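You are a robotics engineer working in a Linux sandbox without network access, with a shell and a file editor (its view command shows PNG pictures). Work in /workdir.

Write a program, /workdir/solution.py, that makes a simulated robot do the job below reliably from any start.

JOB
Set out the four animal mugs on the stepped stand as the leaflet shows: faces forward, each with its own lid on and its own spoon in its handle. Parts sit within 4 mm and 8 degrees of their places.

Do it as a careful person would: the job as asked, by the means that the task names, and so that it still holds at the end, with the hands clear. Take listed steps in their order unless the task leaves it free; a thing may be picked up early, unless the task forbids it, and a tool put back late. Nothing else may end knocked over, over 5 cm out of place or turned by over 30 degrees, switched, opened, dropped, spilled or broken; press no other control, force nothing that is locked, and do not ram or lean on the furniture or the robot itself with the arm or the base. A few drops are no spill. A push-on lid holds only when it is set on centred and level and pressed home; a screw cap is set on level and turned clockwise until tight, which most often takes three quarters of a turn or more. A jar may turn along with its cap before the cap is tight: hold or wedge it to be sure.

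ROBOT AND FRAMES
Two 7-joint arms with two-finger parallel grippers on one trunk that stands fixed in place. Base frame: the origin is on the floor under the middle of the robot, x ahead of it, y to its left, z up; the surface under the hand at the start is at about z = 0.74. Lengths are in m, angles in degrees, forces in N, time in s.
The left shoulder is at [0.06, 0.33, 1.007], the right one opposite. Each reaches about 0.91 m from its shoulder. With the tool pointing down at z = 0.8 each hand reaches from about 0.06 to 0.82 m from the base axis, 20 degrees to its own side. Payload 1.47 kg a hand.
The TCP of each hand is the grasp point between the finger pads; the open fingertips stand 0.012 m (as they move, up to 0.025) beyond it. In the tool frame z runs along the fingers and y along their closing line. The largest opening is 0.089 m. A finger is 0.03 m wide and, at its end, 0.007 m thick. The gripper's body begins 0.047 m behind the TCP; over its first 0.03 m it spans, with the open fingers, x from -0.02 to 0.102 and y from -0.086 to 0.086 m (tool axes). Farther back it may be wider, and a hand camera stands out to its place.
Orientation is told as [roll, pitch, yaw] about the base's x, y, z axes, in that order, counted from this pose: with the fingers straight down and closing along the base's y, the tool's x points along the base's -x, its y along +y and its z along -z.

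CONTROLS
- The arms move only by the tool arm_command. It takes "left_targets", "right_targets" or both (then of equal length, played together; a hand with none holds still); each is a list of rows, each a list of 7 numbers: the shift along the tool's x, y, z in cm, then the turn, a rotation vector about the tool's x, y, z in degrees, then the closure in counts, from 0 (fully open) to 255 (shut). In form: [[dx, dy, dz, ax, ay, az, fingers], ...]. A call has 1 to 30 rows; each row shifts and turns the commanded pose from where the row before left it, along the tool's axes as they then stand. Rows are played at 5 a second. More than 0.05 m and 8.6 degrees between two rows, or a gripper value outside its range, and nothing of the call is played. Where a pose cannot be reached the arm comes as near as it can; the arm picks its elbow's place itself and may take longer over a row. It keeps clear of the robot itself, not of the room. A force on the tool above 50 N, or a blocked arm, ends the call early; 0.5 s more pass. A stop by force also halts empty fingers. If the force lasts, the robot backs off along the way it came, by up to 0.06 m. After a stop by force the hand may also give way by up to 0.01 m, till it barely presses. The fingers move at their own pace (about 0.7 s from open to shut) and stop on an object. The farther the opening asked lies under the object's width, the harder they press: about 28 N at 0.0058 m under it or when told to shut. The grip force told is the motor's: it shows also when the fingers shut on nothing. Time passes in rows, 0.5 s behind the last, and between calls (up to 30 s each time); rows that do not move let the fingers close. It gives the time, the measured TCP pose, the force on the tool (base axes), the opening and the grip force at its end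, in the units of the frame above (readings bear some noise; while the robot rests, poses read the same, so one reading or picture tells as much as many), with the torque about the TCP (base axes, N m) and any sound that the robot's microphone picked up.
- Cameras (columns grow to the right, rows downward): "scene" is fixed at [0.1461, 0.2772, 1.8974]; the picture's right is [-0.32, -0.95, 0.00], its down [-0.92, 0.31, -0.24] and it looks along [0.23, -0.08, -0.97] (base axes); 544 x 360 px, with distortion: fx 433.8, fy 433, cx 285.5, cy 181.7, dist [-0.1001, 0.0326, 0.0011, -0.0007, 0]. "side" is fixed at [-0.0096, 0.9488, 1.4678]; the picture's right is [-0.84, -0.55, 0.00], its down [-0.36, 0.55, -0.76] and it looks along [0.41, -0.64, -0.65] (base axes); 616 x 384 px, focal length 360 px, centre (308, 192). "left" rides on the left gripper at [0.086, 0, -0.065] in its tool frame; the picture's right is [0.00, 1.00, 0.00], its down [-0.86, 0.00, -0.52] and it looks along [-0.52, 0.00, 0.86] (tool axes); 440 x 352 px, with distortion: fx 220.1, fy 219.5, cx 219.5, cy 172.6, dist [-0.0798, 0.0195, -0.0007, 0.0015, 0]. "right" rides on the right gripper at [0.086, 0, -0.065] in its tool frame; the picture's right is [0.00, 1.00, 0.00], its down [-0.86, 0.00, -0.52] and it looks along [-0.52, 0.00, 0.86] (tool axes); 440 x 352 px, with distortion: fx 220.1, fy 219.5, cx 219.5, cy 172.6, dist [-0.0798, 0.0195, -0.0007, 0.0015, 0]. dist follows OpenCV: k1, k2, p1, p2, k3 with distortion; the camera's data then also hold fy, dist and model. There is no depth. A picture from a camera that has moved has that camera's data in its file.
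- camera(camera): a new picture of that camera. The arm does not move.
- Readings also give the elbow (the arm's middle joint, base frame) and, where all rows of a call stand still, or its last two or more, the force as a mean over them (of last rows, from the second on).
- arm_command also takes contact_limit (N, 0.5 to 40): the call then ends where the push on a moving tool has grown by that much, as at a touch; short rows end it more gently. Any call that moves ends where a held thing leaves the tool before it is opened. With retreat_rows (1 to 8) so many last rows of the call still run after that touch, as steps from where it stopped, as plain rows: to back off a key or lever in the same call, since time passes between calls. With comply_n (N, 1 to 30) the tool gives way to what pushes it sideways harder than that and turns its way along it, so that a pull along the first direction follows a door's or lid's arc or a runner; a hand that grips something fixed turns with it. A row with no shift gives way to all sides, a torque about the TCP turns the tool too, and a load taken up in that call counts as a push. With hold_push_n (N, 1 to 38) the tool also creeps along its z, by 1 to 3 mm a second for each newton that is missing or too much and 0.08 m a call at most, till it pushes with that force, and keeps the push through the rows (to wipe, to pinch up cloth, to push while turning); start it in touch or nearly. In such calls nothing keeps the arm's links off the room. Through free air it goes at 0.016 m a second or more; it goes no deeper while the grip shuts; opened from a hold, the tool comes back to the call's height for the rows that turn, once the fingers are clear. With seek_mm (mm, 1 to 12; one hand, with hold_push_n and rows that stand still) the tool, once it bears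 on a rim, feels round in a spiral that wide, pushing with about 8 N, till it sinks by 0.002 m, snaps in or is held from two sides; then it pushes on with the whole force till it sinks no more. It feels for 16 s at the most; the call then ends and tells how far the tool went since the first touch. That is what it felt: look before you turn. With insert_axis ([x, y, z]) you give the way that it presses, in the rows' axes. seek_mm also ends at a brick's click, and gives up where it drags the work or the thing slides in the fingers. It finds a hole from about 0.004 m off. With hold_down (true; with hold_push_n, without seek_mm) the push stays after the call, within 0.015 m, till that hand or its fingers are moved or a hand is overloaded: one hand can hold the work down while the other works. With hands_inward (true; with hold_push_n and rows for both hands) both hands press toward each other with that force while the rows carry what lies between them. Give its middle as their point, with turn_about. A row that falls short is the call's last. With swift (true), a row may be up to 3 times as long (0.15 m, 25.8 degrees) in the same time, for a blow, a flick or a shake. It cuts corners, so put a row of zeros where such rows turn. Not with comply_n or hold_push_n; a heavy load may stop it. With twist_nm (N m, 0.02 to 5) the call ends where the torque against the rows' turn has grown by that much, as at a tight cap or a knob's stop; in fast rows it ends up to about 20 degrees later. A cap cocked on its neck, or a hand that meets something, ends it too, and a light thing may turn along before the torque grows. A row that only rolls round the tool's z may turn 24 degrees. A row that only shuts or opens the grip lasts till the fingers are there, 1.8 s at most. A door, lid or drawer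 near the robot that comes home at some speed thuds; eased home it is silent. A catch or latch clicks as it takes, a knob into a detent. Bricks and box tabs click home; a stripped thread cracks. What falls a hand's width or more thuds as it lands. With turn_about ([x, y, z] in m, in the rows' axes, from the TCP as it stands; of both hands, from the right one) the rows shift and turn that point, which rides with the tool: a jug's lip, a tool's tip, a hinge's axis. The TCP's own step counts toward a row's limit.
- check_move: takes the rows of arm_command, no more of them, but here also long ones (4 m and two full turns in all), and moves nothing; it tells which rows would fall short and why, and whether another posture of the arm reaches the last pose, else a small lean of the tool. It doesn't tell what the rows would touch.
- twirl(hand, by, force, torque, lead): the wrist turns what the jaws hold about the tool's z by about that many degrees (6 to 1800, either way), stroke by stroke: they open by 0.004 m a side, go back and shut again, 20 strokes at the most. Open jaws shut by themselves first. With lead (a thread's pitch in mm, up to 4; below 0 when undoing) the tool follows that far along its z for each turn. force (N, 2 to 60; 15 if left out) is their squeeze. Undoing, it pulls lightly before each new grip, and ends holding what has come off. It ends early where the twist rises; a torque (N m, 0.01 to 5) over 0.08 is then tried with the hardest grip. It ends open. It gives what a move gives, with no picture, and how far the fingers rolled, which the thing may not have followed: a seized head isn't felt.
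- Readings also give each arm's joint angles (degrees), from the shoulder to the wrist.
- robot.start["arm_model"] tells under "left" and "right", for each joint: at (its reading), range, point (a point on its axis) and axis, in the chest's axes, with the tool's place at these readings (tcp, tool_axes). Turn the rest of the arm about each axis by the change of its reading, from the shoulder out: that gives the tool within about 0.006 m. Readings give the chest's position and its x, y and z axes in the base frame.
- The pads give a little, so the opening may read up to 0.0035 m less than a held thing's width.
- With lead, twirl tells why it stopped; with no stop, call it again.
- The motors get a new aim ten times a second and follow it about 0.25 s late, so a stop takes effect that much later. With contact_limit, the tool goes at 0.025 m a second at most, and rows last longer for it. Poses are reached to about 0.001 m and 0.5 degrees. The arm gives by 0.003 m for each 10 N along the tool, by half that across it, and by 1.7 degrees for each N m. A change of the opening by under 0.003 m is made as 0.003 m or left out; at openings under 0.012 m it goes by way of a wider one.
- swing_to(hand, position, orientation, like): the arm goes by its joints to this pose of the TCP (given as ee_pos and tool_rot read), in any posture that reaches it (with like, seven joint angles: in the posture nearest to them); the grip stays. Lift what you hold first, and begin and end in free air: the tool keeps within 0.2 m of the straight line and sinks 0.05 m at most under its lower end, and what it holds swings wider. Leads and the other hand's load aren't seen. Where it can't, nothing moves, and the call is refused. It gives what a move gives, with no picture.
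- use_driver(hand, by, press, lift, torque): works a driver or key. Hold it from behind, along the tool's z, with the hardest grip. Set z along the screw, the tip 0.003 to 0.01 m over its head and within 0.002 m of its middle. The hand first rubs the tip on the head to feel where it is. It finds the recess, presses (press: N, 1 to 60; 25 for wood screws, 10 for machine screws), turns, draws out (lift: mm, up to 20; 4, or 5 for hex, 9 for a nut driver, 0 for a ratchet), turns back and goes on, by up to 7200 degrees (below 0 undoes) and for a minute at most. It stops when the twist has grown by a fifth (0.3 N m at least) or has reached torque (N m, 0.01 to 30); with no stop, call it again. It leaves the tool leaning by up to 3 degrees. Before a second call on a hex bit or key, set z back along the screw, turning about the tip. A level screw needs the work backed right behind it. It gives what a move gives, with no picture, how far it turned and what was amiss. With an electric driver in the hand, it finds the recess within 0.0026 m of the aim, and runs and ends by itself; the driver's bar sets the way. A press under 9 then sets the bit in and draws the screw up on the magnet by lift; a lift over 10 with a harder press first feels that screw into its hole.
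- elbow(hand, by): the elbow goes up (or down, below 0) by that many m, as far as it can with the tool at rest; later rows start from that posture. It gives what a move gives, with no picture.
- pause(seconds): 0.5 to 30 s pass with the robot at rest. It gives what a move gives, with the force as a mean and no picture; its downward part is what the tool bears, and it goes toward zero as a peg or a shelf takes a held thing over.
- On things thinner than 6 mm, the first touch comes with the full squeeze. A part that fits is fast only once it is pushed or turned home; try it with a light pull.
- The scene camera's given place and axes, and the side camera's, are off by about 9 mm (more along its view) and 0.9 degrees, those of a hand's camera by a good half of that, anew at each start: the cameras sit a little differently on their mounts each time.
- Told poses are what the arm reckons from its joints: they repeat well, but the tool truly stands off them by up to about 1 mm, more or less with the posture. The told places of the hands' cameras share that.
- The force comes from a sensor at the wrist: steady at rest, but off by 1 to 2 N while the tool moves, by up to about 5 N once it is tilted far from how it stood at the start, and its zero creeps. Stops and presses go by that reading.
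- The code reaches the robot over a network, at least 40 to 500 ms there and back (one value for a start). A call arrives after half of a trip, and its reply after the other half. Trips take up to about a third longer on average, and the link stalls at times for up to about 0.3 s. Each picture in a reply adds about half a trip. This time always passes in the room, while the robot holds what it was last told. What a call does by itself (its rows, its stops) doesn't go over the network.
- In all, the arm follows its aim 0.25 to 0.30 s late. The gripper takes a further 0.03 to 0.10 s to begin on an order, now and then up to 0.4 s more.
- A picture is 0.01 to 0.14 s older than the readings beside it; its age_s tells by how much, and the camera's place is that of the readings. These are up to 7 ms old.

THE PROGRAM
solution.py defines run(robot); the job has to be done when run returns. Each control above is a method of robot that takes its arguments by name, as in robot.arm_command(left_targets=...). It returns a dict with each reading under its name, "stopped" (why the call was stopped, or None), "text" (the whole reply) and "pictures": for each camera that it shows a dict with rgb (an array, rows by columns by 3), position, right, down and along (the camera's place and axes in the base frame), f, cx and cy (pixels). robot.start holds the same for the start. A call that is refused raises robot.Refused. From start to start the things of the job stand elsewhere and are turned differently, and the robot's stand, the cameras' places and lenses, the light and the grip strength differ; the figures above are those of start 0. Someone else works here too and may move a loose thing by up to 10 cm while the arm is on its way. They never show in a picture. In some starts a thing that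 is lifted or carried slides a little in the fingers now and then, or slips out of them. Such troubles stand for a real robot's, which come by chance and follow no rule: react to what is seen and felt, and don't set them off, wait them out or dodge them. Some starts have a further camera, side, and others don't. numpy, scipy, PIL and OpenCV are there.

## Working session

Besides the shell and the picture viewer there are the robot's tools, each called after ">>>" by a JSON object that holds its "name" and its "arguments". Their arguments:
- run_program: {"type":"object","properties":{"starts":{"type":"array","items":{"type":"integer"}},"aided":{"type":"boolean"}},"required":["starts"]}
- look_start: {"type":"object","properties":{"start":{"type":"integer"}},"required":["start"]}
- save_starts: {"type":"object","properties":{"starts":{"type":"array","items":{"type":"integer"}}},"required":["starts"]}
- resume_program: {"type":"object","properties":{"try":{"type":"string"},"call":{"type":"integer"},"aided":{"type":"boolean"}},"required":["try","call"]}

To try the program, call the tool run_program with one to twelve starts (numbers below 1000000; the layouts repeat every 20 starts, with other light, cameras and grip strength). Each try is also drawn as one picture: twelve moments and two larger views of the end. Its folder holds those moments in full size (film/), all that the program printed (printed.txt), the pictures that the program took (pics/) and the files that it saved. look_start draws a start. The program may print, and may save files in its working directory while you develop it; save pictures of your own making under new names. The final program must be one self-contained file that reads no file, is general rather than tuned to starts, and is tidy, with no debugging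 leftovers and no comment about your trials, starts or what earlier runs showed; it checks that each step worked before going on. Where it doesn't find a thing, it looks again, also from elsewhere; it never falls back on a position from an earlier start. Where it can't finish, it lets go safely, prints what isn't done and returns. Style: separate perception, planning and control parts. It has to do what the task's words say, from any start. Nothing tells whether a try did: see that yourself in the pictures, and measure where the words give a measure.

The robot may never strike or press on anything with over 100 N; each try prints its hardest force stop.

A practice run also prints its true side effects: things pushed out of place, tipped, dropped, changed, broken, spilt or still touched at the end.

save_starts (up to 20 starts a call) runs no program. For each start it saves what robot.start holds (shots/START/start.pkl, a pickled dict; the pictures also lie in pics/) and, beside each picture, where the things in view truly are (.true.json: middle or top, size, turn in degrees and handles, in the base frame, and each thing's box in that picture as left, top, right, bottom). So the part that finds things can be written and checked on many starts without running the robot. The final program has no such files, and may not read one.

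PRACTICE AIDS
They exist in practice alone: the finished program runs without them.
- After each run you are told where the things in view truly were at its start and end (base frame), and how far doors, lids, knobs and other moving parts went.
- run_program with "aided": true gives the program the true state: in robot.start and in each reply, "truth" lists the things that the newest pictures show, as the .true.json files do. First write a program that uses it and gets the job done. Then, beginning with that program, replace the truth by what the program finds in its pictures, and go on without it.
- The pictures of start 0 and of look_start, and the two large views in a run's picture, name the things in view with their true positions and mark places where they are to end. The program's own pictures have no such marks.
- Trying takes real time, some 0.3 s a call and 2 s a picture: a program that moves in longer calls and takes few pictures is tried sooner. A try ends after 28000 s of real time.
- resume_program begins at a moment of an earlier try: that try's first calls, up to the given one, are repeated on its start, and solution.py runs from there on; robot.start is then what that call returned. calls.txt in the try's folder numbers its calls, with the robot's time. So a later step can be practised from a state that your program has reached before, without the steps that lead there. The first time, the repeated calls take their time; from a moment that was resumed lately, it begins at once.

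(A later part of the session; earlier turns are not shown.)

```bash
cd /workdir && sed -n 330,650p src/b_perception.py
```

```text
                else:
                    unknown.pose = anchor @ nudge(step) @ shift(*-pivot)


# --- Finding things by their tints -------------------------------------------

def disc(x, y, z, radius):
    return np.vstack([circle(x, y, z, radius * share, count) for share, count in ((0.35, 5), (0.7, 10), (1, 15))])


def strip(x, y, z):
    """Points on a level patch over the given spans."""
    return grid(*(np.linspace(low, high, 1 + int((high - low) / 0.008)) for low, high in (x, y)), [z])


def template_of(kind, animal):
    """What a thing looks like: level groups of points, each with a tint and its weight for or against."""
    if kind == "mug":
        return [(animal, 0.5, circle(0, 0, MUG_HEIGHT, 0.035, 32)), (animal, 0.3, circle(0, 0, 0.04, 0.037, 32)),
                (animal, 0.4, circle(TUBE_X, 0, TUBE_TOP, 0.006, 8)), ("pale", 0.4, disc(0, 0, MUG_HEIGHT, 0.024)),
                (animal, -0.4, disc(0, 0, MUG_HEIGHT, 0.024)), (animal, -0.6, circle(0, 0, 0.06, 0.058, 32)[3:-2])]
    if kind == "lid":
        return [(animal, 1.0, disc(0, 0, 0.013, 0.033)), (animal, -1.0, circle(0, 0, LID_EDGE, 0.048, 32))]
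    if kind == "spoon":
        tint = "pale" if animal == "koala" else animal  # a thin grey stem blurs into the wood behind it
        return ([(tint, 0.2, np.array([[0, 0, z]])) for z in (0.045, 0.06, 0.075, 0.087, 0.1)]
                + [(tint, -0.4, circle(0, 0, z, 0.022, 12)) for z in (0.06, 0.087)])
    if kind == "stand":
        (x, y), (low, high) = STAND_HALF, STEP_EDGES
        around = strip((-x - 0.02, x + 0.02), (-y - 0.02, y + 0.02), 0.04)
        return ([(animal, 0.3, circle(*RINGS[animal], 0.039, 32)) for animal in ANIMALS if animal != "koala"]
                + [("pale", 0.5, strip((-x, x), (0, y), high)), ("pale", 0.5, strip((-x, x), (-y, 0), low)),
                   ("pale", -1.0, around[(np.abs(around[:, :2]) > (x + 0.008, y + 0.008)).any(1)])])
    if kind == "leaflet":
        half, slope = LEAFLET_SIZE[0] / 2, np.tan(LEAFLET_LEAN)
        return ([("pale", 0.25, strip((-half, half), (slope * z,) * 2, z)) for z in (0.006, 0.04, 0.1, 0.16)]
                + [("pale", -0.8, strip((-half, half), (-0.025, -0.008), 0))]
                + [("pale", -0.4, strip(span, (0, 0.02), 0.015))
                   for span in ((-half - 0.03, -half - 0.008), (half + 0.008, half + 0.03))])
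    label = 0.1  # the carton's label
    return ([("pale", 0.34, strip((-label, label), (0, 0), z)) for z in (0.02, 0.04, 0.06)]
            + [("pale", -0.7, strip((-label, label), (0.01, 0.05), CARTON_SIZE[2])),
               ("pale", -0.5, strip((-label, label), (-0.03, -0.01), 0))]
            + [("pale", -0.3, strip((x, x + 0.016), (0, 0), 0.04)) for x in (-0.13, 0.114)])


class Chart:
    """A plan of part of the table, on which the views' tints are laid level by level."""
    CELL = 0.004

    def __init__(self, views, low, high, masked=()):
        self.views, self.low = views, np.array(low)
        self.size = tuple(int(n) for n in (np.array(high) - low) / self.CELL)
        self.spots = self.low + self.CELL * np.indices(self.size).T
        self.weights = [view.legible * ~view.silhouette(masked, 2) for view in views]
        self.layers = {}

    def layer(self, tint, height):
        if (tint, height) not in self.layers:
            cells = np.array([[self.CELL, 0, self.low[0]], [0, self.CELL, self.low[1]], [0, 0, 1]])
            total = 0
            for view, weight in zip(self.views, self.weights):
                homography = view.level(height) @ cells
                ahead = np.indices(self.size).T @ homography[2, :2] + homography[2, 2] > 0.03
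                total += ahead[..., None] * cv2.warpPerspective(np.dstack([view.tints[tint] * weight, weight]), homography,
                                                                self.size, flags=cv2.INTER_LINEAR | cv2.WARP_INVERSE_MAP)
            self.layers[tint, height] = total[..., 0] / np.maximum(total[..., 1], 0.5)
        return self.layers[tint, height]

    def gather(self, layer, points, yaw):
        """For each spot, the layer's mean over the points as they lie around that spot."""
        cells = np.round(carry(turn(z=yaw), points)[:, :2] / self.CELL).astype(int)
        half = np.abs(cells).max()
        kernel = np.zeros((2 * half + 1,) * 2, np.float32)
        np.add.at(kernel, (half + cells[:, 1], half + cells[:, 0]), 1 / len(cells))
        return cv2.filter2D(layer, -1, kernel, borderType=cv2.BORDER_CONSTANT)

    def scores(self, template, yaws, level=TABLE):
        """How well a template matches, for each yaw and spot."""
        return np.array([sum(weight * self.gather(self.layer(tint, level + points[0, 2]), points, yaw)
                             for tint, weight, points in template) for yaw in yaws])

    def peaks(self, scores, yaws, count, level=TABLE, allowed=None):
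        """The best few poses, well apart from each other, with their scores."""
        best, found = scores.max(0), []
        if allowed is not None:
            best[~allowed] = -np.inf
        for _ in range(count):
            row, column = np.unravel_index(best.argmax(), best.shape)
            if best[row, column] > 0:
                spot = self.spots[row, column]
                found.append((best[row, column], upright(*spot, level, yaws[scores[:, row, column].argmax()])))
                best[np.linalg.norm(self.spots - spot, axis=2) < 0.03] = -np.inf
        return found


# --- Which side of a lid is its front ----------------------------------------

# The marks on the front of the ears: how far they stand out, their half width and half height,
# and how they differ from the glaze in the logarithms of red, green and blue.
MARKS = {"frog": (0.0052, 0.003, 0.004, (0, -1.6, 0)), "bunny": (0.004, 0.003, 0.004, (0, 1.4, 1.4)),
         "fox": (0.0045, 0.003, 0.004, (0, 0, 1.0)), "koala": (0.0061, 0.001, 0.003, (2.0, 2.0, 2.0))}
UNSEEN_MARKS = 0.55  # between a front's strength and a back's


def mark_strengths(view, lid, others):
    """How clearly each ear in sight bears a mark on the side that is turned to the camera; 1 is clear."""
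    depth, width, height, contrast = MARKS[lid.animal]
    side = np.sign(carry(inverse(lid.pose), view.pose[:3, 3])[1])
    middle, flanks = grid((-0.3, 0.3), [0], (-0.4, 0, 0.4)), grid((-1.6, 1.6), [0], (-0.4, 0, 0.4))
    patches = grid(np.linspace(-0.0008, 0.0008, 5), [0], (-0.001, 0, 0.001))[:, None] + np.vstack(
        [middle, flanks]) * (width, 0, height)
    strengths = []
    for x in (-0.0284, 0.0284):
        points = carry(lid.pose, (patches + (x, side * depth, 0.022)).reshape(-1, 3))
        pixels = view.project(points).reshape(len(patches), -1, 2)
        if sample(view.free, pixels).min() > 0.99 and not hidden_by(
                [t for t in others if t is not lid], points, view.pose[:3, 3], -0.001).any():
            shade = np.log(sample(view.rgb, pixels) + 4) @ contrast
            strengths.append((shade[:, :6].mean(1) - shade[:, 6:].mean(1)).max())
    return strengths


# --- Keeping the world up to date --------------------------------------------

def glaze_share(views, part, others):
    """The share of the part's visible surface that has its own tint."""
    own = seen = 0
    for view in views:
        eye = view.pose[:3, 3]
        ahead = [t for t in others if t is not part and (t.kind, part.kind) != ("stand", "mug")
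                 and np.linalg.norm(t.pose[:3, 3] - eye) < np.linalg.norm(part.pose[:3, 3] - eye) + 0.02]
        hollow = [carry(inverse(view.pose) @ part.pose, circle(0, 0, MUG_HEIGHT, MUG_BORE, 24))] * (part.kind == "mug")
        weights = view.legible * (view.silhouette([part]) & ~view.silhouette(ahead) & ~view.cover(hollow))
        own, seen = own + (weights * view.tints[part.animal]).sum(), seen + weights.sum()
    return (own + 10) / (seen + 20)


def best_views(views, thing, count):
    """The views that show most of the thing."""
    sizes = [len(outline(view, thing)[0]) for view in views]
    return [views[i] for i in np.argsort(sizes)[::-1][:count] if sizes[i] > 10]


class Perception:
    """Finds and measures the things of a world in views."""
    TABLE_SPAN = (0.1, -0.6), (1.1, 1.0)
    FACING_ROBOT = np.arange(-134, -45, 2) * DEG
    LEAST_MATCH = {"mug": 0.33, "lid": 0.28, "spoon": 0.12, "stand": 0.4, "block": 0.27}

    def __init__(self, world):
        self.world = world
        self.cameras = {"left": Camera(), "right": Camera()}
        self.table = None  # its outline

    def match(self, views, thing, span=0.0):
        """How well the pictures' edges bear the thing out, within a span of its pose: 0 by chance, 1 at best."""
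        offsets = grid(spread(span, 0.001), spread(span, 0.001), [0])
        return edge_scores(views, thing, self.world.known(), offsets).max()

    def shows(self, views, thing):
        """Whether the thing, or a mug or lid on it, is seen where it is believed to be."""
        if thing.kind == "spoon":
            return any(self.match([view], thing, 0.003) > self.LEAST_MATCH["spoon"]
                       and glaze_share([view], thing, self.world.known()) > 0.25 for view in views)
        return self.match(views, thing, 0.003) > self.LEAST_MATCH[thing.kind] or any(
            self.shows(views, rider) for rider in self.world.riders(thing) if rider.kind != "spoon")

    def refine(self, views, thing, doubts, span, turns):
        """Fits a standing thing within a span of its believed pose, turned by one of the turns; gives its match."""
        views, others = best_views(views, thing, 5), self.world.known()
        if not views:
            return 0.0
        step = max(0.001, min(apart(view.pose, thing.pose)[0] / view.focal for view in views))
        offsets = grid(*(spread(min(span, 3 * doubt), step) for doubt in doubts[:2]), [0]) @ thing.pose[:3, :3].T
        if thing.kind == "lid":
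            align(views, thing, others, offsets, [0])
            fit(views, {thing: UNTURNED}, others, reaches=(2,))
            offsets = np.zeros((1, 3))
        align(views, thing, others, offsets, turns if doubts[5] > DEG else [0])
        fit(views, {thing: doubts}, others)
        return self.match(views, thing)

    def measure(self, views, thing, doubts=STANDING):
        """Corrects the pose of a standing thing; tells whether it is there."""
        before = thing.pose
        self.refine(views, thing, doubts, 0.006, range(-12, 13, 3))
        found, after, thing.pose = self.shows(views, thing), thing.pose, before
        if found:
            self.world.move(thing, after)
        return found

    def recognise(self, views, thing):
        """Whether the thing is still there; one that stands bare and free is measured too."""
        if thing.kind in ("spoon", "stand") or (thing.kind == "mug" and self.world.riders(thing)):
            return self.shows(views, thing)
        return self.measure(views, thing)

    def measure_held(self, view, part, tool):
        """Corrects the pose of a held part, which may have slid between the pads."""
        before, others = part.pose, self.world.known()
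        pivot = carry(inverse(part.pose), tool[:3, 3])
        if part.kind == "spoon":
            fit([view], {part: HELD_EDGE_ON}, others, reaches=(4, 3, 2, 1.5), pivot=pivot)
        else:
            offsets = grid(spread(0.005, 0.001), spread(0.001, 0.001), spread(0.016, 0.001)) @ tool[:3, :3].T
            align([view], part, others, offsets, range(-9, 10, 3))
            fit([view], {part: HELD}, others, reaches=(5, 4, 3, 2, 1.5), pivot=pivot)
        if self.match([view], part) < self.LEAST_MATCH[part.kind]:
            part.pose = before

    def choose(self, views, thing, peaks, span=0.01, least=0.3):
        """Gives the thing the pose, out of those that its tints suggest, that fits best; if any does."""
        found, turns = [(least, None)], range(0, 180, 4) if thing.kind == "lid" else range(-12, 13, 2)
        for score, thing.pose in peaks:
            if score > 0.6 * peaks[0][0]:
                match = self.refine(views, thing, STANDING, span, turns)
                if match > 0.6 * self.LEAST_MATCH.get(thing.kind, 0):
                    found.append((np.sqrt(match * min(score, 1)), thing.pose))
        thing.pose = max(found, key=lambda pair: pair[0])[1]
        return thing.pose is not None

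    def on_table(self, chart, margin):
        mask = np.zeros(chart.spots.shape[:2], np.uint8)
        cv2.fillConvexPoly(mask, ((self.table - chart.low) / chart.CELL).round().astype(np.int32), 1)
        return cv2.distanceTransform(mask, cv2.DIST_L2, 3) * chart.CELL > margin

    def room(self, chart, thing, level):
        """The spots where a thing could rest at a level without being inside another."""
        points, others = np.insert(chart.spots, 2, level, axis=2)[:, :, None], self.world.known([thing])
        borne = self.on_table(chart, 0.01) if level == TABLE else clearance(points, others, table=False) < 0.003
        return borne & (clearance(points + 0.03 * UP, others, table=False) > 0.022)

    def find_table(self, views):
        chart = Chart(views, *self.TABLE_SPAN)
        wood = cv2.morphologyEx((chart.layer("wood", TABLE) > 0.5).astype(np.uint8), cv2.MORPH_OPEN, np.ones((3, 3)))
        joined = cv2.morphologyEx(wood, cv2.MORPH_CLOSE, np.ones((9, 9)))
        count, labels, sizes, _ = cv2.connectedComponentsWithStats(joined)
        if count < 2:
            raise Setback("the table is not in sight")
        top = chart.spots[labels == 1 + np.argmax(sizes[1:, cv2.CC_STAT_AREA])]
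        self.table = cv2.boxPoints(cv2.minAreaRect(top.astype(np.float32)))

    def find_stand(self, views):
        """Finds the stand, and by it roughly how cameras sit that are not calibrated yet."""
        stand, chart, yaws = self.world.stand, Chart(views, *self.TABLE_SPAN), np.arange(0, 360, 4) * DEG
        cameras = [camera for camera in self.cameras.values() if not camera.calibrated]
        for _, stand.pose in chart.peaks(chart.scores(template_of("stand", None), yaws), yaws, 1,
                                         allowed=self.on_table(chart, 0.08)):
            fit(views, {stand: STANDING}, cameras=cameras, reaches=(10, 8, 6, 4, 3, 2))
            if self.match(views, stand) < 0.25:
                stand.pose = None
                for camera in cameras:
                    camera.mount = np.eye(4)

    def find_backdrop(self, views, thing):
        """Finds the leaflet or the carton, which the hands have to keep clear of."""
        chart = Chart(views, *self.TABLE_SPAN, masked=self.world.known())
        scores = chart.scores(template_of(thing.kind, None), self.FACING_ROBOT)
        self.choose(views, thing, chart.peaks(scores, self.FACING_ROBOT, 2, allowed=self.on_table(chart, 0.06)))

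    def find_part(self, views, part, spot=None):
        """Finds an upright mug or lid, anywhere or around a spot. A lid may be on its mug."""
        mug, lid = (self.world.part(kind, part.animal) for kind in ("mug", "lid"))
        chart = Chart(views, *(self.TABLE_SPAN if spot is None else (spot - 0.22, spot + 0.22)))
        rests = [(level, self.room(chart, part, level)) for level in (TABLE, TABLE + LOW_STEP, TABLE + HIGH_STEP)]
        if part is lid and mug.pose is not None:
            rests.append((mug.pose[2, 3] + LID_SEAT, np.linalg.norm(chart.spots - mug.pose[:2, 3], axis=2) < 0.008))
        elif part is lid and spot is not None:
            rests += [(level + LID_SEAT, room) for level, room in rests]
        template, yaws = template_of(part.kind, part.animal), np.arange(0, 360 if part is mug else 1, 10) * DEG
        peaks = [peak for level, room in rests if room.any()
                 for peak in chart.peaks(chart.scores(template, yaws, level), yaws, 4, level, room)]
        if part is mug and lid.pose is not None and lid.pose[2, 3] > TABLE + HIGH_STEP + 0.001:
            peaks = [(1.0, lid.pose @ shift(z=-LID_SEAT) @ turn(z=yaw)) for yaw in (0, np.pi)]
        self.choose(views, part, sorted(peaks, key=lambda peak: -peak[0])[:6])

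    def find_spoons(self, views):
        """Finds the block by its row of spoons, and which spoon stands where in it."""
        block, spoons = self.world.block, [p for p in self.world.parts if p.kind == "spoon" and p.pose is None]
        chart = Chart(views, *self.TABLE_SPAN, masked=self.world.known([block]))
        singles = [chart.scores(template_of("spoon", p.animal), [0], TABLE + SOCKET_FLOOR)[0] for p in spoons]
        sockets = grid(SOCKETS, [0], [0])
        if block.pose is None:
            any_spoon = np.sqrt(np.max(singles, axis=0).clip(0))
            scores = np.array([chart.gather(any_spoon, sockets, yaw) for yaw in self.FACING_ROBOT]) * 4 / len(spoons)
            peaks = chart.peaks(scores, self.FACING_ROBOT, 3, allowed=self.room(chart, block, TABLE))
            if not self.choose(views, block, peaks, span=0.006, least=0.2):
                return
        cells = (carry(block.pose, sockets)[None, :, :2] - chart.low) / chart.CELL
        fits = np.array([sample(cv2.dilate(single, np.ones((3, 3))), cells)[0] for single in singles])
        for i, j in zip(*linear_sum_assignment(-fits)):
            if fits[i, j] > 0.12:
                spoons[i].pose = block.pose @ shift(SOCKETS[j], 0, SOCKET_FLOOR) @ turn(x=SPOON_LEAN)

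    def find_missing(self, views, spot=None):
        """Looks in the views for whatever has no known place, anywhere or around a spot."""
        world = self.world
        if self.table is None:
            self.find_table(views)
        if world.stand.pose is None:
            self.find_stand(views)
        for thing in (world.leaflet, world.carton):
            if thing.pose is None:
                self.find_backdrop(views, thing)
        for kind, animal in itertools.product(("lid", "mug"), ("frog", "bunny", "fox", "koala")):
            if world.part(kind, animal).pose is None:
                self.find_part(views, world.part(kind, animal), spot)
        if any(p.pose is None for p in world.parts if p.kind == "spoon"):
            self.find_spoons(views)

    def calibrate(self, views):
        """Fits the cameras' mounts together with the poses of the things that have clear edges."""
        world = self.world
        things = [t for t in world.known() if t.kind in ("stand", "mug", "lid")]
        fit(views, {t: STANDING for t in things}, world.known(), list(self.cameras.values()),
            reaches=(5, 3, 2, 1.5, 1.5))
        for camera in self.cameras.values():
            camera.calibrated = True
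        if world.block.pose is not None:
            self.measure(views, world.block)
```

```bash
cd /workdir && cat src/c_planning.py
```

```text
# =============================================================================
# Planning
# =============================================================================

class Arm:
    """Kinematics of one arm, solved with the upper arm's roll held at zero."""

    def __init__(self, model, chest):
        self.zero = np.radians(model["at"])
        self.limits = np.radians(model["range"]) + np.array([6, -6]) * DEG
        self.limits[3, 0] = 32 * DEG  # the elbow stays bent, so that short moves stay precise
        self.points = np.array(model["point"]) + chest
        self.axes = unit(np.array(model["axis"], float))
        self.cross = np.array([np.cross(np.eye(3), axis) for axis in self.axes])
        self.tool = shift(*(np.array(model["tcp"]) + chest))
        self.tool[:3, :3] = Rotation.from_matrix(np.array(model["tool_axes"]).T).as_matrix()
        self.shoulder = self.points[0]
        self.sense = np.sign(self.axes[0, 2])

    def forward(self, joints):
        """Tool poses, and each joint's point and axis, for rows of joint angles."""
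        moved = np.tile(np.eye(4), (len(joints), 1, 1))
        points, axes = [], []
        for j, (point, axis, cross) in enumerate(zip(self.points, self.axes, self.cross)):
            points.append(carry(moved, point))
            axes.append(moved[:, :3, :3] @ axis)
            angle = (joints[:, j] - self.zero[j])[:, None, None]
            step = np.tile(np.eye(4), (len(joints), 1, 1))
            step[:, :3, :3] += np.sin(angle) * cross + (1 - np.cos(angle)) * (cross @ cross)
            step[:, :3, 3] = point - step[:, :3, :3] @ point
            moved = moved @ step
        return moved @ self.tool, np.stack(points, 1), np.stack(axes, 1)

    def solve(self, poses, seed=None):
        """Joint angles for a stack of tool poses, and which of them are within reach."""
        joints = np.zeros((len(poses), 7))
        if seed is None:
            wrist = carry(poses, np.array([0, 0, -0.247])) - self.shoulder
            bearing = np.arctan2(wrist[:, 1], wrist[:, 0])
            yaw = np.arctan2(-poses[:, 0, 1], poses[:, 1, 1])
            joints[:] = 0, 0.2, 0, 1.9, 0, 1.1, 0
            joints[:, 0] = self.sense * bearing
            joints[:, 6] = self.sense * wrap(np.pi - yaw + bearing)
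        else:
            joints[:] = seed
        miss = np.ones(len(poses))
        busy = np.arange(len(poses))
        for _ in range(25):
            tool, points, axes = self.forward(joints[busy])
            error = np.c_[poses[busy, :3, 3] - tool[:, :3, 3],
                          0.3 * rotvec_of(poses[busy] @ inverse(tool))]
            miss[busy] = np.linalg.norm(error, axis=1)
            rates = np.concatenate([np.cross(axes, tool[:, None, :3, 3] - points), 0.3 * axes], 2)
            rates[:, 2] = 0
            normal = rates.transpose(0, 2, 1) @ rates + 1e-4 * np.eye(6)
            step = (rates @ np.linalg.solve(normal, error[..., None]))[..., 0]
            joints[busy] += step / np.maximum(1, np.abs(step).max(1, keepdims=True) / 0.4)
            busy = busy[miss[busy] > 1e-4]
            if not len(busy):
                break
        if seed is None:
            joints[:, 6] = wrap(joints[:, 6])
        return joints, (miss < 5e-4) & self.allows(joints)

    def allows(self, joints):
        within = ((joints > self.limits[:, 0]) & (joints < self.limits[:, 1])).all(1)
        unfolded = (joints[:, 3] < 166 * DEG) & (joints[:, 5] > 8 * DEG) & (np.abs(joints[:, 4]) < 95 * DEG)
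        return within & unfolded


def hand_points(opening):
    """Points on the hand in the tool frame: the fingers and the bulk behind them."""
    fingers = [finger_points(opening, side) for side in (-1, 1)]
    palm = grid((-0.03, 0, 0.03), (-0.04, -0.02, 0, 0.02, 0.04), (-0.06,))
    camera = grid((0.045, 0.064, 0.083, 0.102), (-0.024, -0.008, 0.008, 0.024), (-0.047, -0.09))
    wrist = [circle(0, 0, z, 0.055, 10) for z in (-0.09, -0.12, -0.16, -0.2, -0.25)]
    return np.vstack([*fingers, palm, camera, *wrist])


def solid_points(kind):
    """Points on the outside of a part, in its frame."""
    points = []
    for frame, half, rounding in SOLIDS[kind]:
        around = circle(0, 0, 0, 1, 16 if half[0] > 0.02 else 8)
        around[:, :2] = np.sign(np.round(around[:, :2], 6)) * (half[:2] - rounding) + around[:, :2] * rounding
        levels = np.linspace(-half[2], half[2], 2 + int(half[2] / 0.012))
        points += [carry(frame, around + z * UP) for z in levels]
    return np.vstack(points)


@dataclass(frozen=True)
class Handling:
    """How a kind of part is handled."""
    width: float  # between the pads
    opening: float  # of the fingers on the way in and out
    draw: float  # straight way up that frees the fingers from it, or it from its holder
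    insert: float  # straight way down into its seat
    stand_off: float  # above the grasp, where the hand looks before it goes in
    hover: float  # above the goal, where it looks before it sets the part down


HANDLING = {"mug": Handling(0.073, WIDE_OPEN, 0.04, 0.012, 0.08, 0.03),
            "lid": Handling(0.017, 0.040, 0.03, 0.014, 0.07, 0.045),
            "spoon": Handling(0.0063, 0.028, 0.038, 0.057, 0.06, 0.078)}


@dataclass(eq=False)
class Grasp:
    tool: np.ndarray  # the tool's pose in the part's frame
    cost: float


def grasps_of(kind):
    """The ways to take a part: a spot on it is brought to a spot on the pads."""
    def grasp(height, yaw, lean, pad, cost):
        tool = shift(z=height) @ turn(z=yaw * DEG) @ turn(y=lean * DEG) @ FINGERS_DOWN @ shift(*-np.array(pad))
        return Grasp(tool, cost + abs(lean) / 12)

    tip = tip_reach(HANDLING[kind].width)
    leans = (0, -12, 12, -24, 24, -36, 36)
    if kind == "mug":
        return [grasp(0.060, yaw + side, lean, (0, 0, 0), 0.5 * (side == 0) + abs(yaw) / 60)
                for yaw in range(-50, 51, 10) for side in (180, 0) for lean in leans]
    if kind == "lid":
        return [grasp(0.030, yaw + side, lean, (lean / 6000, 0, tip - 0.008), abs(yaw) / 12)
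                for yaw in (0, -12, 12) for side in (180, 0) for lean in leans]
    return [grasp(0.095, side, lean, (0, 0, tip - 0.012), 0.3 * (side == 180))
            for side in (180, 0) for lean in leans + (-6, 6, -18, 18, -30, 30, -44, 44)]


@dataclass
class Transfer:
    side: str
    grasp: Grasp
    goal: np.ndarray
    cost: float


def look_pose(target, yaw, elevation, distance, pitch=0.0):
    """The tool pose whose camera sees the target along yaw and down by elevation; pitch lifts the fingers."""
    camera = turn(z=yaw) @ turn(y=elevation + CAMERA_TILT - 90 * DEG) @ FINGERS_DOWN @ CAMERA_ON_TOOL
    camera[:3, 3] = target
    return camera @ shift(z=-distance) @ turn(x=-pitch) @ inverse(CAMERA_ON_TOOL)


def tool_pose(x, y, z, yaw, lean=0):
    """A tool pose with the fingers down or leaning toward the camera; the angles are in degrees."""
    return upright(x, y, z, yaw * DEG) @ turn(y=lean * DEG) @ FINGERS_DOWN


# Where each hand waits while the other works, and from where it overlooks the table, high above all on it.
PARKING = {"left": tool_pose(0.22, 0.68, 1.13, 200), "right": tool_pose(0.22, -0.66, 1.13, 150)}
OVERVIEWS = {
    "right": [tool_pose(0.30, -0.08, 1.18, 0, 3), tool_pose(0.42, 0.05, 1.18, -90, 6),
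              tool_pose(0.55, -0.22, 1.2, 180, 26), tool_pose(0.50, 0.02, 1.2, 180, 26)],
    "left": [tool_pose(0.30, 0.26, 1.18, 20, 3), tool_pose(0.30, 0.58, 1.18, 5, 3),
             tool_pose(0.55, 0.64, 1.2, 180, 26), tool_pose(0.55, 0.40, 1.2, 180, 26),
             tool_pose(0.50, 0.15, 1.2, 180, 26), tool_pose(0.42, -0.05, 1.18, 130, 26)],
}


@dataclass
class Sight:
    """A wish for a view; see look_pose. `slack` is the play in yaw, and the subject does not count as in the way."""
    target: np.ndarray
    yaw: float
    elevation: float
    distance: float
    pitch: float = 0.0
    slack: float = 40 * DEG
    subject: tuple = None


class Planner:
    TRAVEL_GAP = 0.022
    GRASP_GAP = 0.003

    def __init__(self, world, arms):
        self.world, self.arms = world, arms

    def rate(self, side, part, grasps, pose, rise):
        """What each grasp costs with the part at a pose and up to `rise` above it; inf if it is no good."""
        arm = self.arms[side]
        tools = pose @ np.array([g.tool for g in grasps])
        low, good = arm.solve(tools)
        high, reached = arm.solve(shift(z=rise) @ tools, low)
        good &= reached
        cost = np.full(len(grasps), np.inf)
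        if good.any():
            handling, others = HANDLING[part.kind], self.world.known([part])
            gap = 1.0
            for opening, heights in ((handling.opening, np.linspace(0, rise, 3)), (handling.width, (0,))):
                for z in heights:
                    gap = np.minimum(gap, clearance(carry(shift(z=z) @ tools[good], hand_points(opening)), others))
            stretch = np.maximum(0, 1 - np.minimum(low, high)[good, 3] / (62 * DEG))
            wound = np.maximum(0, np.abs(low[good, 6]) / (150 * DEG) - 1)
            cramped = np.maximum(0, 1 - gap / 0.015)
            cost[good] = np.where(gap > self.GRASP_GAP, 6 * stretch + 15 * wound + 5 * cramped ** 2, np.inf)
        return cost

    def rate_pick(self, side, part, grasps, pose):
        return self.rate(side, part, grasps, pose, self.draw_of(part.kind, pose))

    def rate_place(self, side, part, grasps, pose):
        return self.rate(side, part, grasps, pose, max(HANDLING[part.kind].insert, HANDLING[part.kind].draw))

    @staticmethod
    def draw_of(kind, pose):
        """How far a part is lifted straight up; a spoon sits deeper in a handle than in the block."""
        seated = kind == "spoon" and pose[2, 3] > TABLE + LOW_STEP
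        return HANDLING[kind].insert if seated else HANDLING[kind].draw

    def above(self, side, tool, least, wish):
        """A pose `wish` above the tool's; at the arm's limit, one that is lower or nearer the shoulder."""
        arm = self.arms[side]
        inward = unit((arm.shoulder - tool[:3, 3]) * (1, 1, 0))
        steps = grid(np.linspace(max(wish, least), least, 4), (0, 0.25, 0.5, -0.25))
        poses = np.array([shift(*(z * UP + k * (z - least) * inward)) @ tool for z, k in steps])
        good = arm.solve(poses)[1]
        return poses[np.argmax(good)] if good.any() else poses[-1]

    def transfer(self, part, goal, handicaps):
        """The best way to bring a part to its goal, or else to a spot from where that can be done."""
        grasps = grasps_of(part.kind)
        own = np.array([g.cost for g in grasps])
        picks = {s: own + self.rate_pick(s, part, grasps, part.pose) for s in self.arms}
        places = {s: self.rate_place(s, part, grasps, goal) for s in self.arms}
        options = [Transfer(s, grasps[i], goal, picks[s][i] + places[s][i] + handicaps[s])
                   for s in self.arms for i in [np.argmin(picks[s] + places[s])]]
        best = min(options, key=lambda option: option.cost)
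        if not np.isfinite(best.cost):
            best = self.relay(part, grasps, picks, {s: own + places[s] for s in self.arms}) or best
        if not np.isfinite(best.cost):
            raise Setback(f"no way to bring the {part} to its place")
        return best

    def free_spots(self, part):
        """Spots where a part can wait: empty handles for a spoon, else room amid the things on the table."""
        others = self.world.known([part])
        if part.kind == "spoon":
            seats = np.array([self.world.goal_of(p)[:3, 3] for p in self.world.parts if p.kind == "spoon"])
            spoons = [t for t in self.world.known() if t.kind == "spoon"]
            return seats[clearance(seats[:, None] + 0.05 * UP, spoons, table=False) > 0.02]
        corners = np.array([t.pose[:2, 3] for t in self.world.known() if t.kind != "arm base"], np.float32)
        outline = cv2.convexHull(corners)
        spots = grid(*(np.arange(lo, hi, 0.03) for lo, hi in zip(corners.min(0), corners.max(0))), [TABLE])
        spots = spots[[cv2.pointPolygonTest(outline, (float(x), float(y)), False) > 0 for x, y, _ in spots]]
        room = np.vstack([circle(0, 0, z, r, 12) for z in (0.012, 0.06) for r in (0.015, 0.045)])
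        return spots[clearance(spots[:, None] + room, others, table=False) > 0.03]

    def relay(self, part, grasps, picks, places):
        """A transfer to a spot on the table from where one of the arms can finish."""
        spots = self.free_spots(part)
        options = []
        for first, second in itertools.product(self.arms, repeat=2):
            ins = [i for i in np.argsort(picks[first])[:4] if np.isfinite(picks[first][i])]
            outs = [i for i in np.argsort(places[second])[:4] if np.isfinite(places[second][i])]
            if not (ins and outs):
                continue
            strain = sum(np.abs(np.linalg.norm((spots - self.arms[s].shoulder)[:, :2], axis=1) - 0.45)
                         for s in (first, second))
            easiest = spots[np.argsort(strain)[:12]]
            for spot, yaw in itertools.product(easiest[::1 + len(easiest) // 5], np.arange(6) * 60 * DEG):
                pose = upright(*spot, yaw)
                down = picks[first][ins] + self.rate_place(first, part, [grasps[i] for i in ins], pose)
                on = places[second][outs] + self.rate_pick(second, part, [grasps[i] for i in outs], pose)
                options.append(Transfer(first, grasps[ins[np.argmin(down)]], pose, down.min() + on.min()))
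        return min(options, key=lambda option: option.cost, default=None)

    def viewpoints(self, sight, handicaps):
        """Arms and free poses with a clear sight of the target, the most like the wish first."""
        changes = grid(np.linspace(-sight.slack, sight.slack, 9), np.array([0, 10, 20, 30, -10]) * DEG,
                       (0, 0.04, 0.09, 0.15))
        poses = np.array([look_pose(sight.target, sight.yaw + a, sight.elevation + e, sight.distance + d, sight.pitch)
                          for a, e, d in changes])
        good = clearance(carry(poses, hand_points(WIDE_OPEN)), self.world.known()) > 0.028
        costs = np.abs(changes) @ (1, 1.5, 6)
        if sight.subject is not None:
            eyes = (poses @ CAMERA_ON_TOOL)[:, None, None, :3, 3]
            ends = np.vstack([circle(*sight.target, 0.03, 6), sight.target])[:, None]
            lines = ends + (eyes - ends) * np.linspace(0.05, 0.8, 30)[:, None]
            blocked = (clearance(lines, self.world.known(sight.subject), table=False) < 0.002).mean(1)
            good &= blocked < 0.5
            costs += 4 * blocked
        options = [(costs[i] + handicap / 5, side, poses[i]) for side, handicap in handicaps.items()
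                   for i in np.flatnonzero(good & self.arms[side].solve(poses)[1])]
        return [option[1:] for option in sorted(options, key=lambda option: option[0])]

    def route(self, side, start, joints, goal, points, without=()):
        """A low, clear way: straight up, swings by the joints, straight down to the goal.

        Returns the tool poses at its corners, each with the joints that it is swung to
        or None for a straight move.
        """
        arm, things = self.arms[side], self.world.known(without)
        goal_joints, reached = arm.solve(goal[None])
        if not reached[0]:
            raise Setback(f"the {side} arm cannot reach that pose")

        def gap_of(poses):
            return clearance(carry(poses, points), things).min()

        def exits(pose, seed):
            """Poses above a pose, to or from which a straight move is clear."""
            inward = unit((arm.shoulder - pose[:3, 3]) * (1, 1, 0))
            steps = grid((0, 0.02, 0.04, 0.06, 0.09, 0.12, 0.16, 0.2, 0.25, 0.3), (0, 0.3, -0.3))
            poses = np.array([shift(*(z * (UP + k * inward))) @ pose for z, k in steps])
            solved, good = arm.solve(poses, seed)
            least = min(gap_of(pose[None]) - 0.001, 0.012)
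            found = {}
            for (z, _), via, angles in zip(steps[good], poses[good], solved[good]):
                if z not in found and gap_of(blend(pose, via, np.linspace(0, 1, 2 + int(z / 0.02)))) > least:
                    found[z] = z, via, angles
            return list(found.values()) or [(0.0, pose, seed)]

        def swing(a, b):
            count = 3 + int(np.abs((b - a) * (1, 1, 1, 1, 0.4, 0.4, 0.25)).max() / 0.035)
            return arm.forward(np.linspace(a, b, count))[0]

        best = None
        pairs = itertools.product(exits(start, joints), exits(goal, goal_joints[0]))
        for out, into in sorted(pairs, key=lambda pair: pair[0][0] + pair[1][0]):
            gap = gap_of(swing(out[2], into[2]))
            if best is None or gap > best[0]:
                best = gap, [out, into]
            if gap > self.TRAVEL_GAP:
                break
        gap, (out, into) = best
        stops = [out[2], into[2]]
        if gap < self.TRAVEL_GAP:
            for lean, bend in ((-15, 115), (-35, 125)):
                between = (out[2] + into[2]) / 2
                between[1:6] = np.array([lean, 0, bend, 0, 180 + lean - bend]) * DEG
                detour = min(gap_of(swing(out[2], between)), gap_of(swing(between, into[2])))
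                if detour > gap:
                    gap, stops = detour, [out[2], between, into[2]]
        if gap < 0.008:
            raise Setback(f"no clear way for the {side} hand")
        corners = [(out[1], None)] if out[0] else []
        for a, b in zip(stops, stops[1:]):
            legs = np.linspace(a, b, 2 + int(np.abs(b - a)[:4].max() / (70 * DEG)))[1:]
            corners += zip(arm.forward(legs)[0], legs)
        corners[-1] = into[1], into[2]
        return corners + ([(goal, None)] if into[0] else [])
```

```bash
cd /workdir && cat src/d_control.py src/e_job.py
```

```text
# =============================================================================
# Control
# =============================================================================

class Hand:
    """One arm and its gripper. Rows continue from the commanded pose, so that is tracked."""

    def __init__(self, robot, side):
        self.robot, self.side = robot, side
        self.reply = robot.start
        self.aim = self.pose
        self.counts = 0
        self.parked = False

    def reading(self, name):
        return self.reply[f"{self.side}_{name}"]

    @property
    def pose(self):
        pose = shift(*self.reading("ee_pos"))
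        pose[:3, :3] = Rotation.from_euler("xyz", self.reading("tool_rot"), degrees=True).as_matrix()
        return pose @ FINGERS_DOWN

    @property
    def joints(self):
        return np.radians(self.reading("joint angles"))

    @property
    def width(self):
        return self.reading("grip_width")

    @property
    def force(self):
        return np.array(self.reply.get(f"{self.side}_mean force", self.reading("wrist_force")))

    def call(self, control, **arguments):
        try:
            self.reply = getattr(self.robot, control)(**arguments)
        except self.robot.Refused as refusal:
            raise Setback(f"the {self.side} arm refused {control}: {refusal}") from None
        return self.reply["stopped"]

    def settle(self):
        self.call("pause", seconds=0.5)

    def rows_to(self, goal, stride):
        distance, angle = apart(self.aim, goal)
        count = int(max(distance / stride, angle / (8 * DEG))) + 1
        poses = blend(self.aim, goal, np.linspace(0, 1, count + 1))
        steps = inverse(poses[:-1]) @ poses[1:]
        return np.c_[100 * steps[:, :3, 3], np.degrees(rotvec_of(steps)), np.full(count, self.counts)].tolist()

    def slide(self, goal, stride=0.03, touch=None, rest=True):
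        """Moves straight to a pose. With `touch` (N) it ends at a contact; tells whether it met one."""
        rows = self.rows_to(goal, stride) + [[0, 0, 0, 0, 0, 0, self.counts]] * (2 if rest else 0)
        limit = {"contact_limit": touch} if touch else {}
        self.parked = False
        for first in range(0, len(rows), 30):
            stopped = self.call("arm_command", **{f"{self.side}_targets": rows[first:first + 30]}, **limit)
            if stopped:
                self.settle()
                self.aim = self.on_line(goal)
                if touch and "force" in stopped:
                    return True
                raise Setback(f"the {self.side} hand was stopped: {stopped}")
        self.arrive(goal)
        return False

    def on_line(self, goal):
        """Where the commanded pose lies after a stop: on its line, as far along as the tool got."""
        way = (goal - self.aim)[:3, 3]
        share = np.clip((self.pose - self.aim)[:3, 3] @ way / max(way @ way, 1e-9), 0, 1)
        aim = blend(self.aim, goal, [share])[0]
        distance, angle = apart(aim, self.pose)
        return aim if distance < 0.002 and angle < 1.5 * DEG else self.pose

    def arrive(self, goal):
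        self.aim = goal
        distance, angle = apart(goal, self.pose)
        if distance > 0.008 or angle > 4 * DEG:
            self.settle()
            distance, angle = apart(goal, self.pose)
            if distance > 0.005 or angle > 3 * DEG:
                self.aim = self.pose
                raise Setback(f"the {self.side} hand fell short of its pose")

    def swing(self, goal, joints):
        orientation = Rotation.from_matrix((goal @ FINGERS_DOWN)[:3, :3]).as_euler("xyz", degrees=True)
        self.parked = False
        stopped = self.call("swing_to", hand=self.side, position=goal[:3, 3].tolist(),
                            orientation=orientation.tolist(), like=np.degrees(joints).tolist())
        if stopped:
            self.settle()
            self.aim = self.pose
            raise Setback(f"the {self.side} hand was stopped: {stopped}")
        self.arrive(goal)

    def follow(self, corners):
        """Goes along a planned route and comes to rest."""
        for pose, joints in corners:
            if joints is None:
                self.slide(pose, stride=0.04, rest=False)
            else:
                self.swing(pose, joints)
        self.settle()

    def set_opening(self, opening):
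        counts = int(round(255 * (1 - opening / WIDE_OPEN)))
        if counts != self.counts:
            self.counts = counts
            self.call("arm_command", **{f"{self.side}_targets": [[0, 0, 0, 0, 0, 0, counts]]})

    def picture(self):
        return self.robot.camera(camera=self.side)["pictures"][self.side]


# =============================================================================
# The job
# =============================================================================

class Rig:
    """The two hands with their cameras; one works while the other waits aside."""

    def __init__(self, robot):
        self.hands = {side: Hand(robot, side) for side in ("left", "right")}
        chest = np.array(robot.start["chest position"])
        arms = {side: Arm(robot.start["arm_model"][side], chest) for side in self.hands}
        self.world = World([arm.shoulder for arm in arms.values()])
        self.planner, self.perception = Planner(self.world, arms), Perception(self.world)
        self.glare = dict.fromkeys(self.hands, 0.0)

    def handicaps(self):
        """What speaks against each hand: that it is parked, or that its pictures are washed out."""
        return {side: hand.parked + 6 * ramp(self.glare[side], 0.1, 0.3) for side, hand in self.hands.items()}

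    def fly(self, hand, goal, load=None):
        points = hand_points(hand.width)
        if load:
            points = np.vstack([points, carry(inverse(hand.pose) @ load.pose, solid_points(load.kind))])
        hand.follow(self.planner.route(hand.side, hand.aim, hand.joints, goal, points, [load]))

    def park(self, hand):
        if not hand.parked:
            self.fly(hand, PARKING[hand.side])
            hand.parked = True

    def visit(self, hand, goal, opening=WIDE_OPEN):
        """Takes an empty hand to a pose, where it looks. The fingers are as narrow as may be on the way."""
        for other in self.hands.values():
            if other is not hand:
                self.park(other)
        if opening < hand.width:
            hand.set_opening(opening)
        self.fly(hand, goal)
        hand.set_opening(opening)
        return self.look(hand)

    def look(self, hand):
        view = View(self.perception.cameras[hand.side], hand.picture(), hand.width)
        self.glare[hand.side] += 0.3 * (1 - view.legible.sum() / view.free.sum() - self.glare[hand.side])
        return view

    def look_at(self, sight, side=None):
        """A list with one view that is like the wished one, or with none if there is no such view."""
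        handicaps = {side: 0} if side else self.handicaps()
        for side, pose in self.planner.viewpoints(sight, handicaps)[:24:6]:
            with contextlib.suppress(Setback):
                return [self.visit(self.hands[side], pose)]
        return []


class Scout:
    """Chooses where to look, until what is needed has been seen."""

    def __init__(self, rig):
        self.rig, self.world, self.perception = rig, rig.world, rig.perception
        self.faced = set()  # the lids whose front is known

    def missing(self):
        return [thing for thing in self.world.things if thing.pose is None]

    def overlook(self):
        views = []
        for side, poses in OVERVIEWS.items():
            for pose in poses:
                with contextlib.suppress(Setback):
                    views.append(self.rig.visit(self.rig.hands[side], pose))
        return views

    def comb(self, views):
        """Looks at the table patch by patch, from other sides, for as long as something is missing."""
        for yaw, x in ((45, 0.35), (200, 0.6), (-60, 0.5)):
            if not self.missing():
                return
            for y in (-0.25, 0.05, 0.35, 0.65):
                views += self.rig.look_at(Sight(np.array([x, y, TABLE]), yaw * DEG, 70 * DEG, 0.46))
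            self.perception.find_missing(views)

    def survey(self):
        """Finds all things and calibrates the cameras on them."""
        views = self.overlook()
        self.perception.find_missing(views)
        if self.world.stand.pose is None or self.world.leaflet.pose is None:
            self.comb(views)
        if self.world.stand.pose is None:
            raise Setback("the stand is nowhere to be seen")
        spots = np.array([part.pose[:3, 3] for part in self.world.known() if part.kind in ("lid", "stand")])
        for side, target in (("left", self.world.stand.pose[:3, 3] + 0.04 * UP), ("right", spots.mean(0))):
            for yaw in (90, 180, 270, 0):
                views += self.rig.look_at(Sight(target, yaw * DEG, 60 * DEG, 0.36), side)
        self.perception.calibrate(views)
        self.perception.find_missing(views)
        self.comb(views)

    def find_again(self, thing, spot):
        """Searches for a thing that may have left its place: around a spot at first, then everywhere."""
        views = []
        for yaw in (0, 90, 180, 270):
            views += self.rig.look_at(Sight(np.append(spot, TABLE + 0.06), yaw * DEG, 62 * DEG, 0.32))
            if len(views) > 1 or yaw == 270:
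                if thing.pose is not None and not self.perception.recognise(views, thing):
                    self.forget(thing)
                self.perception.find_missing(views, spot)
                if not self.missing():
                    return
        views += self.overlook()
        self.perception.find_missing(views)
        self.comb(views)

    def forget(self, thing):
        for rider in self.world.riders(thing):
            self.forget(rider)
        self.faced.discard(thing)
        thing.pose = None

    def look_at_face(self, part, height, distance, pitch=0.0, behind=False):
        """Looks at the front or the back of a part."""
        yaw = yaw_of(part.pose) + (270 if behind else 90) * DEG
        subject = part, self.world.support(part, part.pose)
        return self.rig.look_at(Sight(part.pose[:3, 3] + height * UP, yaw, 48 * DEG, distance, pitch, 32 * DEG, subject))

    def study_lid(self, lid):
        """Tells a lid's front from its back by the marks on its ears."""
        marks = {False: [], True: []}
        for distance, behind in itertools.product((0.12, 0.17), marks):
            for view in self.look_at_face(lid, 0.02, distance, 20 * DEG, behind):
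                if not self.perception.measure([view], lid):
                    raise Astray(lid)
                marks[behind] += mark_strengths(view, lid, self.world.known())
            front, back = (np.mean(strengths or UNSEEN_MARKS) for strengths in marks.values())
            if all(marks.values()) and abs(front - back) > 0.3:
                break
        if not any(marks.values()):
            raise Setback(f"the ears of the {lid} are not in sight")
        if back > front:
            lid.pose = lid.pose @ turn(z=np.pi)
        self.faced.add(lid)

    def study_spoon(self, spoon):
        """Sees a spoon and its holder from the side that the hand's own view does not show."""
        holder = self.world.support(spoon, spoon.pose)
        for behind in (False, True):
            views = self.look_at_face(spoon, 0.06, 0.22, behind=behind)
            if views and not self.perception.recognise(views, holder):
                raise Astray(holder)
            if self.perception.shows(views, spoon):
                return
        raise Astray(spoon)

    def study(self, part):
        """Takes the views that a part needs before it is picked up."""
        if part.kind == "lid" and part not in self.faced:
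            self.study_lid(part)
        elif part.kind == "spoon":
            self.study_spoon(part)

    def confirm(self, view, part):
        """Checks in a hand's view from above that a part is where it is believed to be, and measures it."""
        if part.kind != "spoon":
            if not self.perception.measure([view], part, STANDING if part.kind == "mug" else UNTURNED):
                raise Astray(part)
        else:
            holder = self.world.support(part, part.pose)
            if not self.perception.shows([view], holder):
                raise Astray(holder)

    def verify(self, hand, part):
        """Measures a part that a hand has just set down; where it seems off, with a second view."""
        if part.kind == "spoon":
            self.study_spoon(part)
            return
        views = [self.rig.look(hand)] if part.kind == "mug" else self.look_at_face(part, 0.02, 0.2, 10 * DEG)
        if not self.perception.measure(views, part) or self.world.misfit(part) > NEAT:
            views += self.look_at_face(part, 0.03, 0.2, 10 * DEG, behind=part.kind == "lid")
            if not self.perception.measure(views, part):
                raise Astray(part)

    def review(self):
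        """Looks the display over from the front and the back; gives the parts that neither view shows."""
        stand = self.world.stand
        views = [view for yaw in (90, 270) for view in self.rig.look_at(
            Sight(stand.pose[:3, 3] + 0.09 * UP, yaw_of(stand.pose) + yaw * DEG, 55 * DEG, 0.3))]
        return [part for part in self.world.parts
                if part.pose is not None and not any(self.perception.shows([view], part) for view in views)]


class Handler:
    """Picks parts up and sets them down, checking each step."""
    PROBES = (0, 0.003, -0.003, 0.0055, -0.0055)  # along the line of sight, where a held spoon's tip is unsure

    def __init__(self, rig, scout):
        self.rig, self.scout = rig, scout
        self.world, self.planner, self.perception = rig.world, rig.planner, rig.perception

    def move(self, part, goal):
        """Brings a part to a goal, or to a spot on the way there."""
        transfer = self.planner.transfer(part, goal, self.rig.handicaps())
        hand = self.rig.hands[transfer.side]
        self.reach_for(hand, part, transfer.grasp.tool)
        origin = part.pose
        try:
            self.lift(hand, part)
            self.set_down(hand, part, transfer.goal)
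        except Setback:
            self.put_back(hand, part, origin)
            raise
        self.let_go(hand, part)
        self.scout.verify(hand, part)

    def reach_for(self, hand, part, grasp):
        """Brings the open fingers around a part, with a look before and after the way down."""
        handling, draw = HANDLING[part.kind], self.planner.draw_of(part.kind, part.pose)
        stand_off = self.planner.above(hand.side, part.pose @ grasp, draw, handling.stand_off)
        self.scout.confirm(self.rig.visit(hand, stand_off, handling.opening), part)
        hand.slide(shift(z=draw) @ part.pose @ grasp, rest=False)
        try:
            touched = hand.slide(part.pose @ grasp, touch=5)
            self.scout.confirm(self.rig.look(hand), part)
            distance, angle = apart(hand.aim, part.pose @ grasp)
            if touched or distance > 0.003 or angle > 6 * DEG:
                raise Setback(f"the fingers did not come around the {part}")
        except Setback:
            self.withdraw(hand, part)
            raise

    def holds(self, hand, part):
        return abs(hand.width - HANDLING[part.kind].width) < 0.0035

    def lift(self, hand, part):
        self.grip = inverse(hand.pose) @ part.pose
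        hand.set_opening(0)
        if not self.holds(hand, part):
            raise Astray(part)
        hand.slide(shift(z=self.planner.draw_of(part.kind, part.pose)) @ hand.aim, stride=0.015)

    def watch(self, hand, part):
        """Checks that a part is still held, and measures how."""
        part.pose = hand.pose @ self.grip
        if not self.holds(hand, part):
            raise Astray(part)
        view = self.rig.look(hand)
        self.perception.measure_held(view, part, hand.pose)
        self.grip = inverse(hand.pose) @ part.pose
        return view

    def set_down(self, hand, part, goal):
        """Carries a held part to a goal and lowers it until it is felt and seen to sit there."""
        handling, base = HANDLING[part.kind], self.world.support(part, goal)
        part.pose = hand.pose @ self.grip
        hover = self.planner.above(hand.side, goal @ inverse(self.grip), handling.insert, handling.hover)
        self.rig.fly(hand, hover, part)
        for probe in self.PROBES if part.kind == "spoon" else (0, 0, 0):
            view = self.watch(hand, part)
            if base is not None:
                goal = self.seat_on(view, base, part, goal)
            aim = goal @ shift(x=probe) @ inverse(part.pose) @ hand.aim
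            hand.slide(shift(z=handling.insert) @ aim)
            touched = hand.slide(shift(z=-0.012) @ aim, stride=0.003, touch=2.5)
            self.watch(hand, part)
            if touched and self.sits(part, goal):
                if part.kind == "spoon":
                    part.pose = goal
                else:
                    part.pose = upright(*part.pose[:2, 3], goal[2, 3], yaw_of(part.pose))
                return
            hand.slide(shift(z=(aim - hand.aim)[2, 3] + handling.insert) @ hand.aim, stride=0.015, rest=False)
            hand.slide(hover)
        raise Setback(f"the {part} does not go into its seat")

    def seat_on(self, view, base, part, goal):
        """The goal on a base, as the view from above it shows the base."""
        seat = inverse(base.pose) @ goal
        if not (self.perception.shows([view], base) if base.kind == "stand"
                else self.perception.measure([view], base, SIDEWAYS if part.kind == "spoon" else UNTURNED)):
            raise Astray(base)
        return base.pose @ seat

    @staticmethod
    def sits(part, goal):
        error = inverse(goal) @ part.pose
        if part.kind == "spoon":
            return -0.006 < error[2, 3] < 0.012
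        return np.hypot(*error[:2, 3]) < 0.002 and abs(error[2, 3]) < 0.0035 and abs(yaw_of(error)) < 3 * DEG

    def put_back(self, hand, part, origin):
        """After a setback, returns the part to where it came from, or else lowers it onto what is below."""
        hand.settle()
        if self.holds(hand, part):
            try:
                self.set_down(hand, part, origin)
                self.let_go(hand, part)
                return
            except Setback:
                if self.holds(hand, part):
                    with contextlib.suppress(Setback):
                        hand.slide(shift(z=TABLE - hand.aim[2, 3]) @ hand.aim, stride=0.004, touch=2.5)
        part.pose = origin
        self.scout.faced.discard(part)
        self.let_go(hand, part)
        raise Astray(part, hand.pose)

    def let_go(self, hand, part):
        hand.set_opening(HANDLING[part.kind].opening)
        self.withdraw(hand, part)

    def withdraw(self, hand, part):
        handling = HANDLING[part.kind]
        hand.slide(shift(z=handling.draw) @ hand.aim, rest=False)
        hand.slide(self.planner.above(hand.side, hand.aim, 0, handling.stand_off - handling.draw))


class Job:
    """Sets the parts out in the leaflet's order, and puts right what has gone wrong."""
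    ATTEMPTS = 6
    PASSABLE = 0.9  # the share of the tolerance that will do where a part does not come out neater

    def __init__(self, robot):
        self.rig = Rig(robot)
        self.world, self.scout = self.rig.world, Scout(self.rig)
        self.handler = Handler(self.rig, self.scout)
        self.homes = {}  # from where each part was first taken

    def in_place(self, part, share=1.0):
        """Whether a part has been seen in its place, within a share of the tolerance."""
        return self.world.misfit(part) < share and (part.kind != "lid" or part in self.scout.faced)

    def set_out(self, part, share):
        """Works on a part until it is in its place; the first attempts aim at a share of the tolerance."""
        for attempt in range(self.ATTEMPTS):
            if part.pose is None or self.in_place(part, share if attempt < 3 else self.PASSABLE):
                return
            if part.kind != "mug" and not self.in_place(self.world.base_of(part)):
                return
            try:
                for rider in self.world.riders(part)[::-1]:
                    self.bring(rider, self.homes[rider])
                self.scout.study(part)
                if not self.in_place(part, share):
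                    self.homes.setdefault(part, part.pose)
                    self.handler.move(part, self.world.goal_of(part))
            except Astray as astray:
                self.scout.find_again(astray.thing, astray.spot)
            except Setback as setback:
                print(f"{part}: {setback}")

    def bring(self, part, goal):
        self.scout.study(part)
        self.handler.move(part, goal)

    def run(self):
        self.scout.survey()
        for share in (NEAT, self.PASSABLE, self.PASSABLE):
            for part in self.world.parts:
                self.set_out(part, share)
            for part in self.scout.review():
                if part.pose is not None:
                    self.scout.find_again(part, part.pose[:2, 3])
            if all(self.in_place(part) for part in self.world.parts):
                return

    def finish(self):
        for hand in self.rig.hands.values():
            with contextlib.suppress(Setback):
                self.rig.park(hand)
        undone = [str(part) for part in self.world.parts if not self.in_place(part)]
        print("Not in place: " + ", ".join(undone) if undone else "All parts are in their places.")


def run(robot):
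    job = Job(robot)
    try:
        job.run()
    except Setback as setback:
        print(f"Cannot go on: {setback}")
    job.finish()
```

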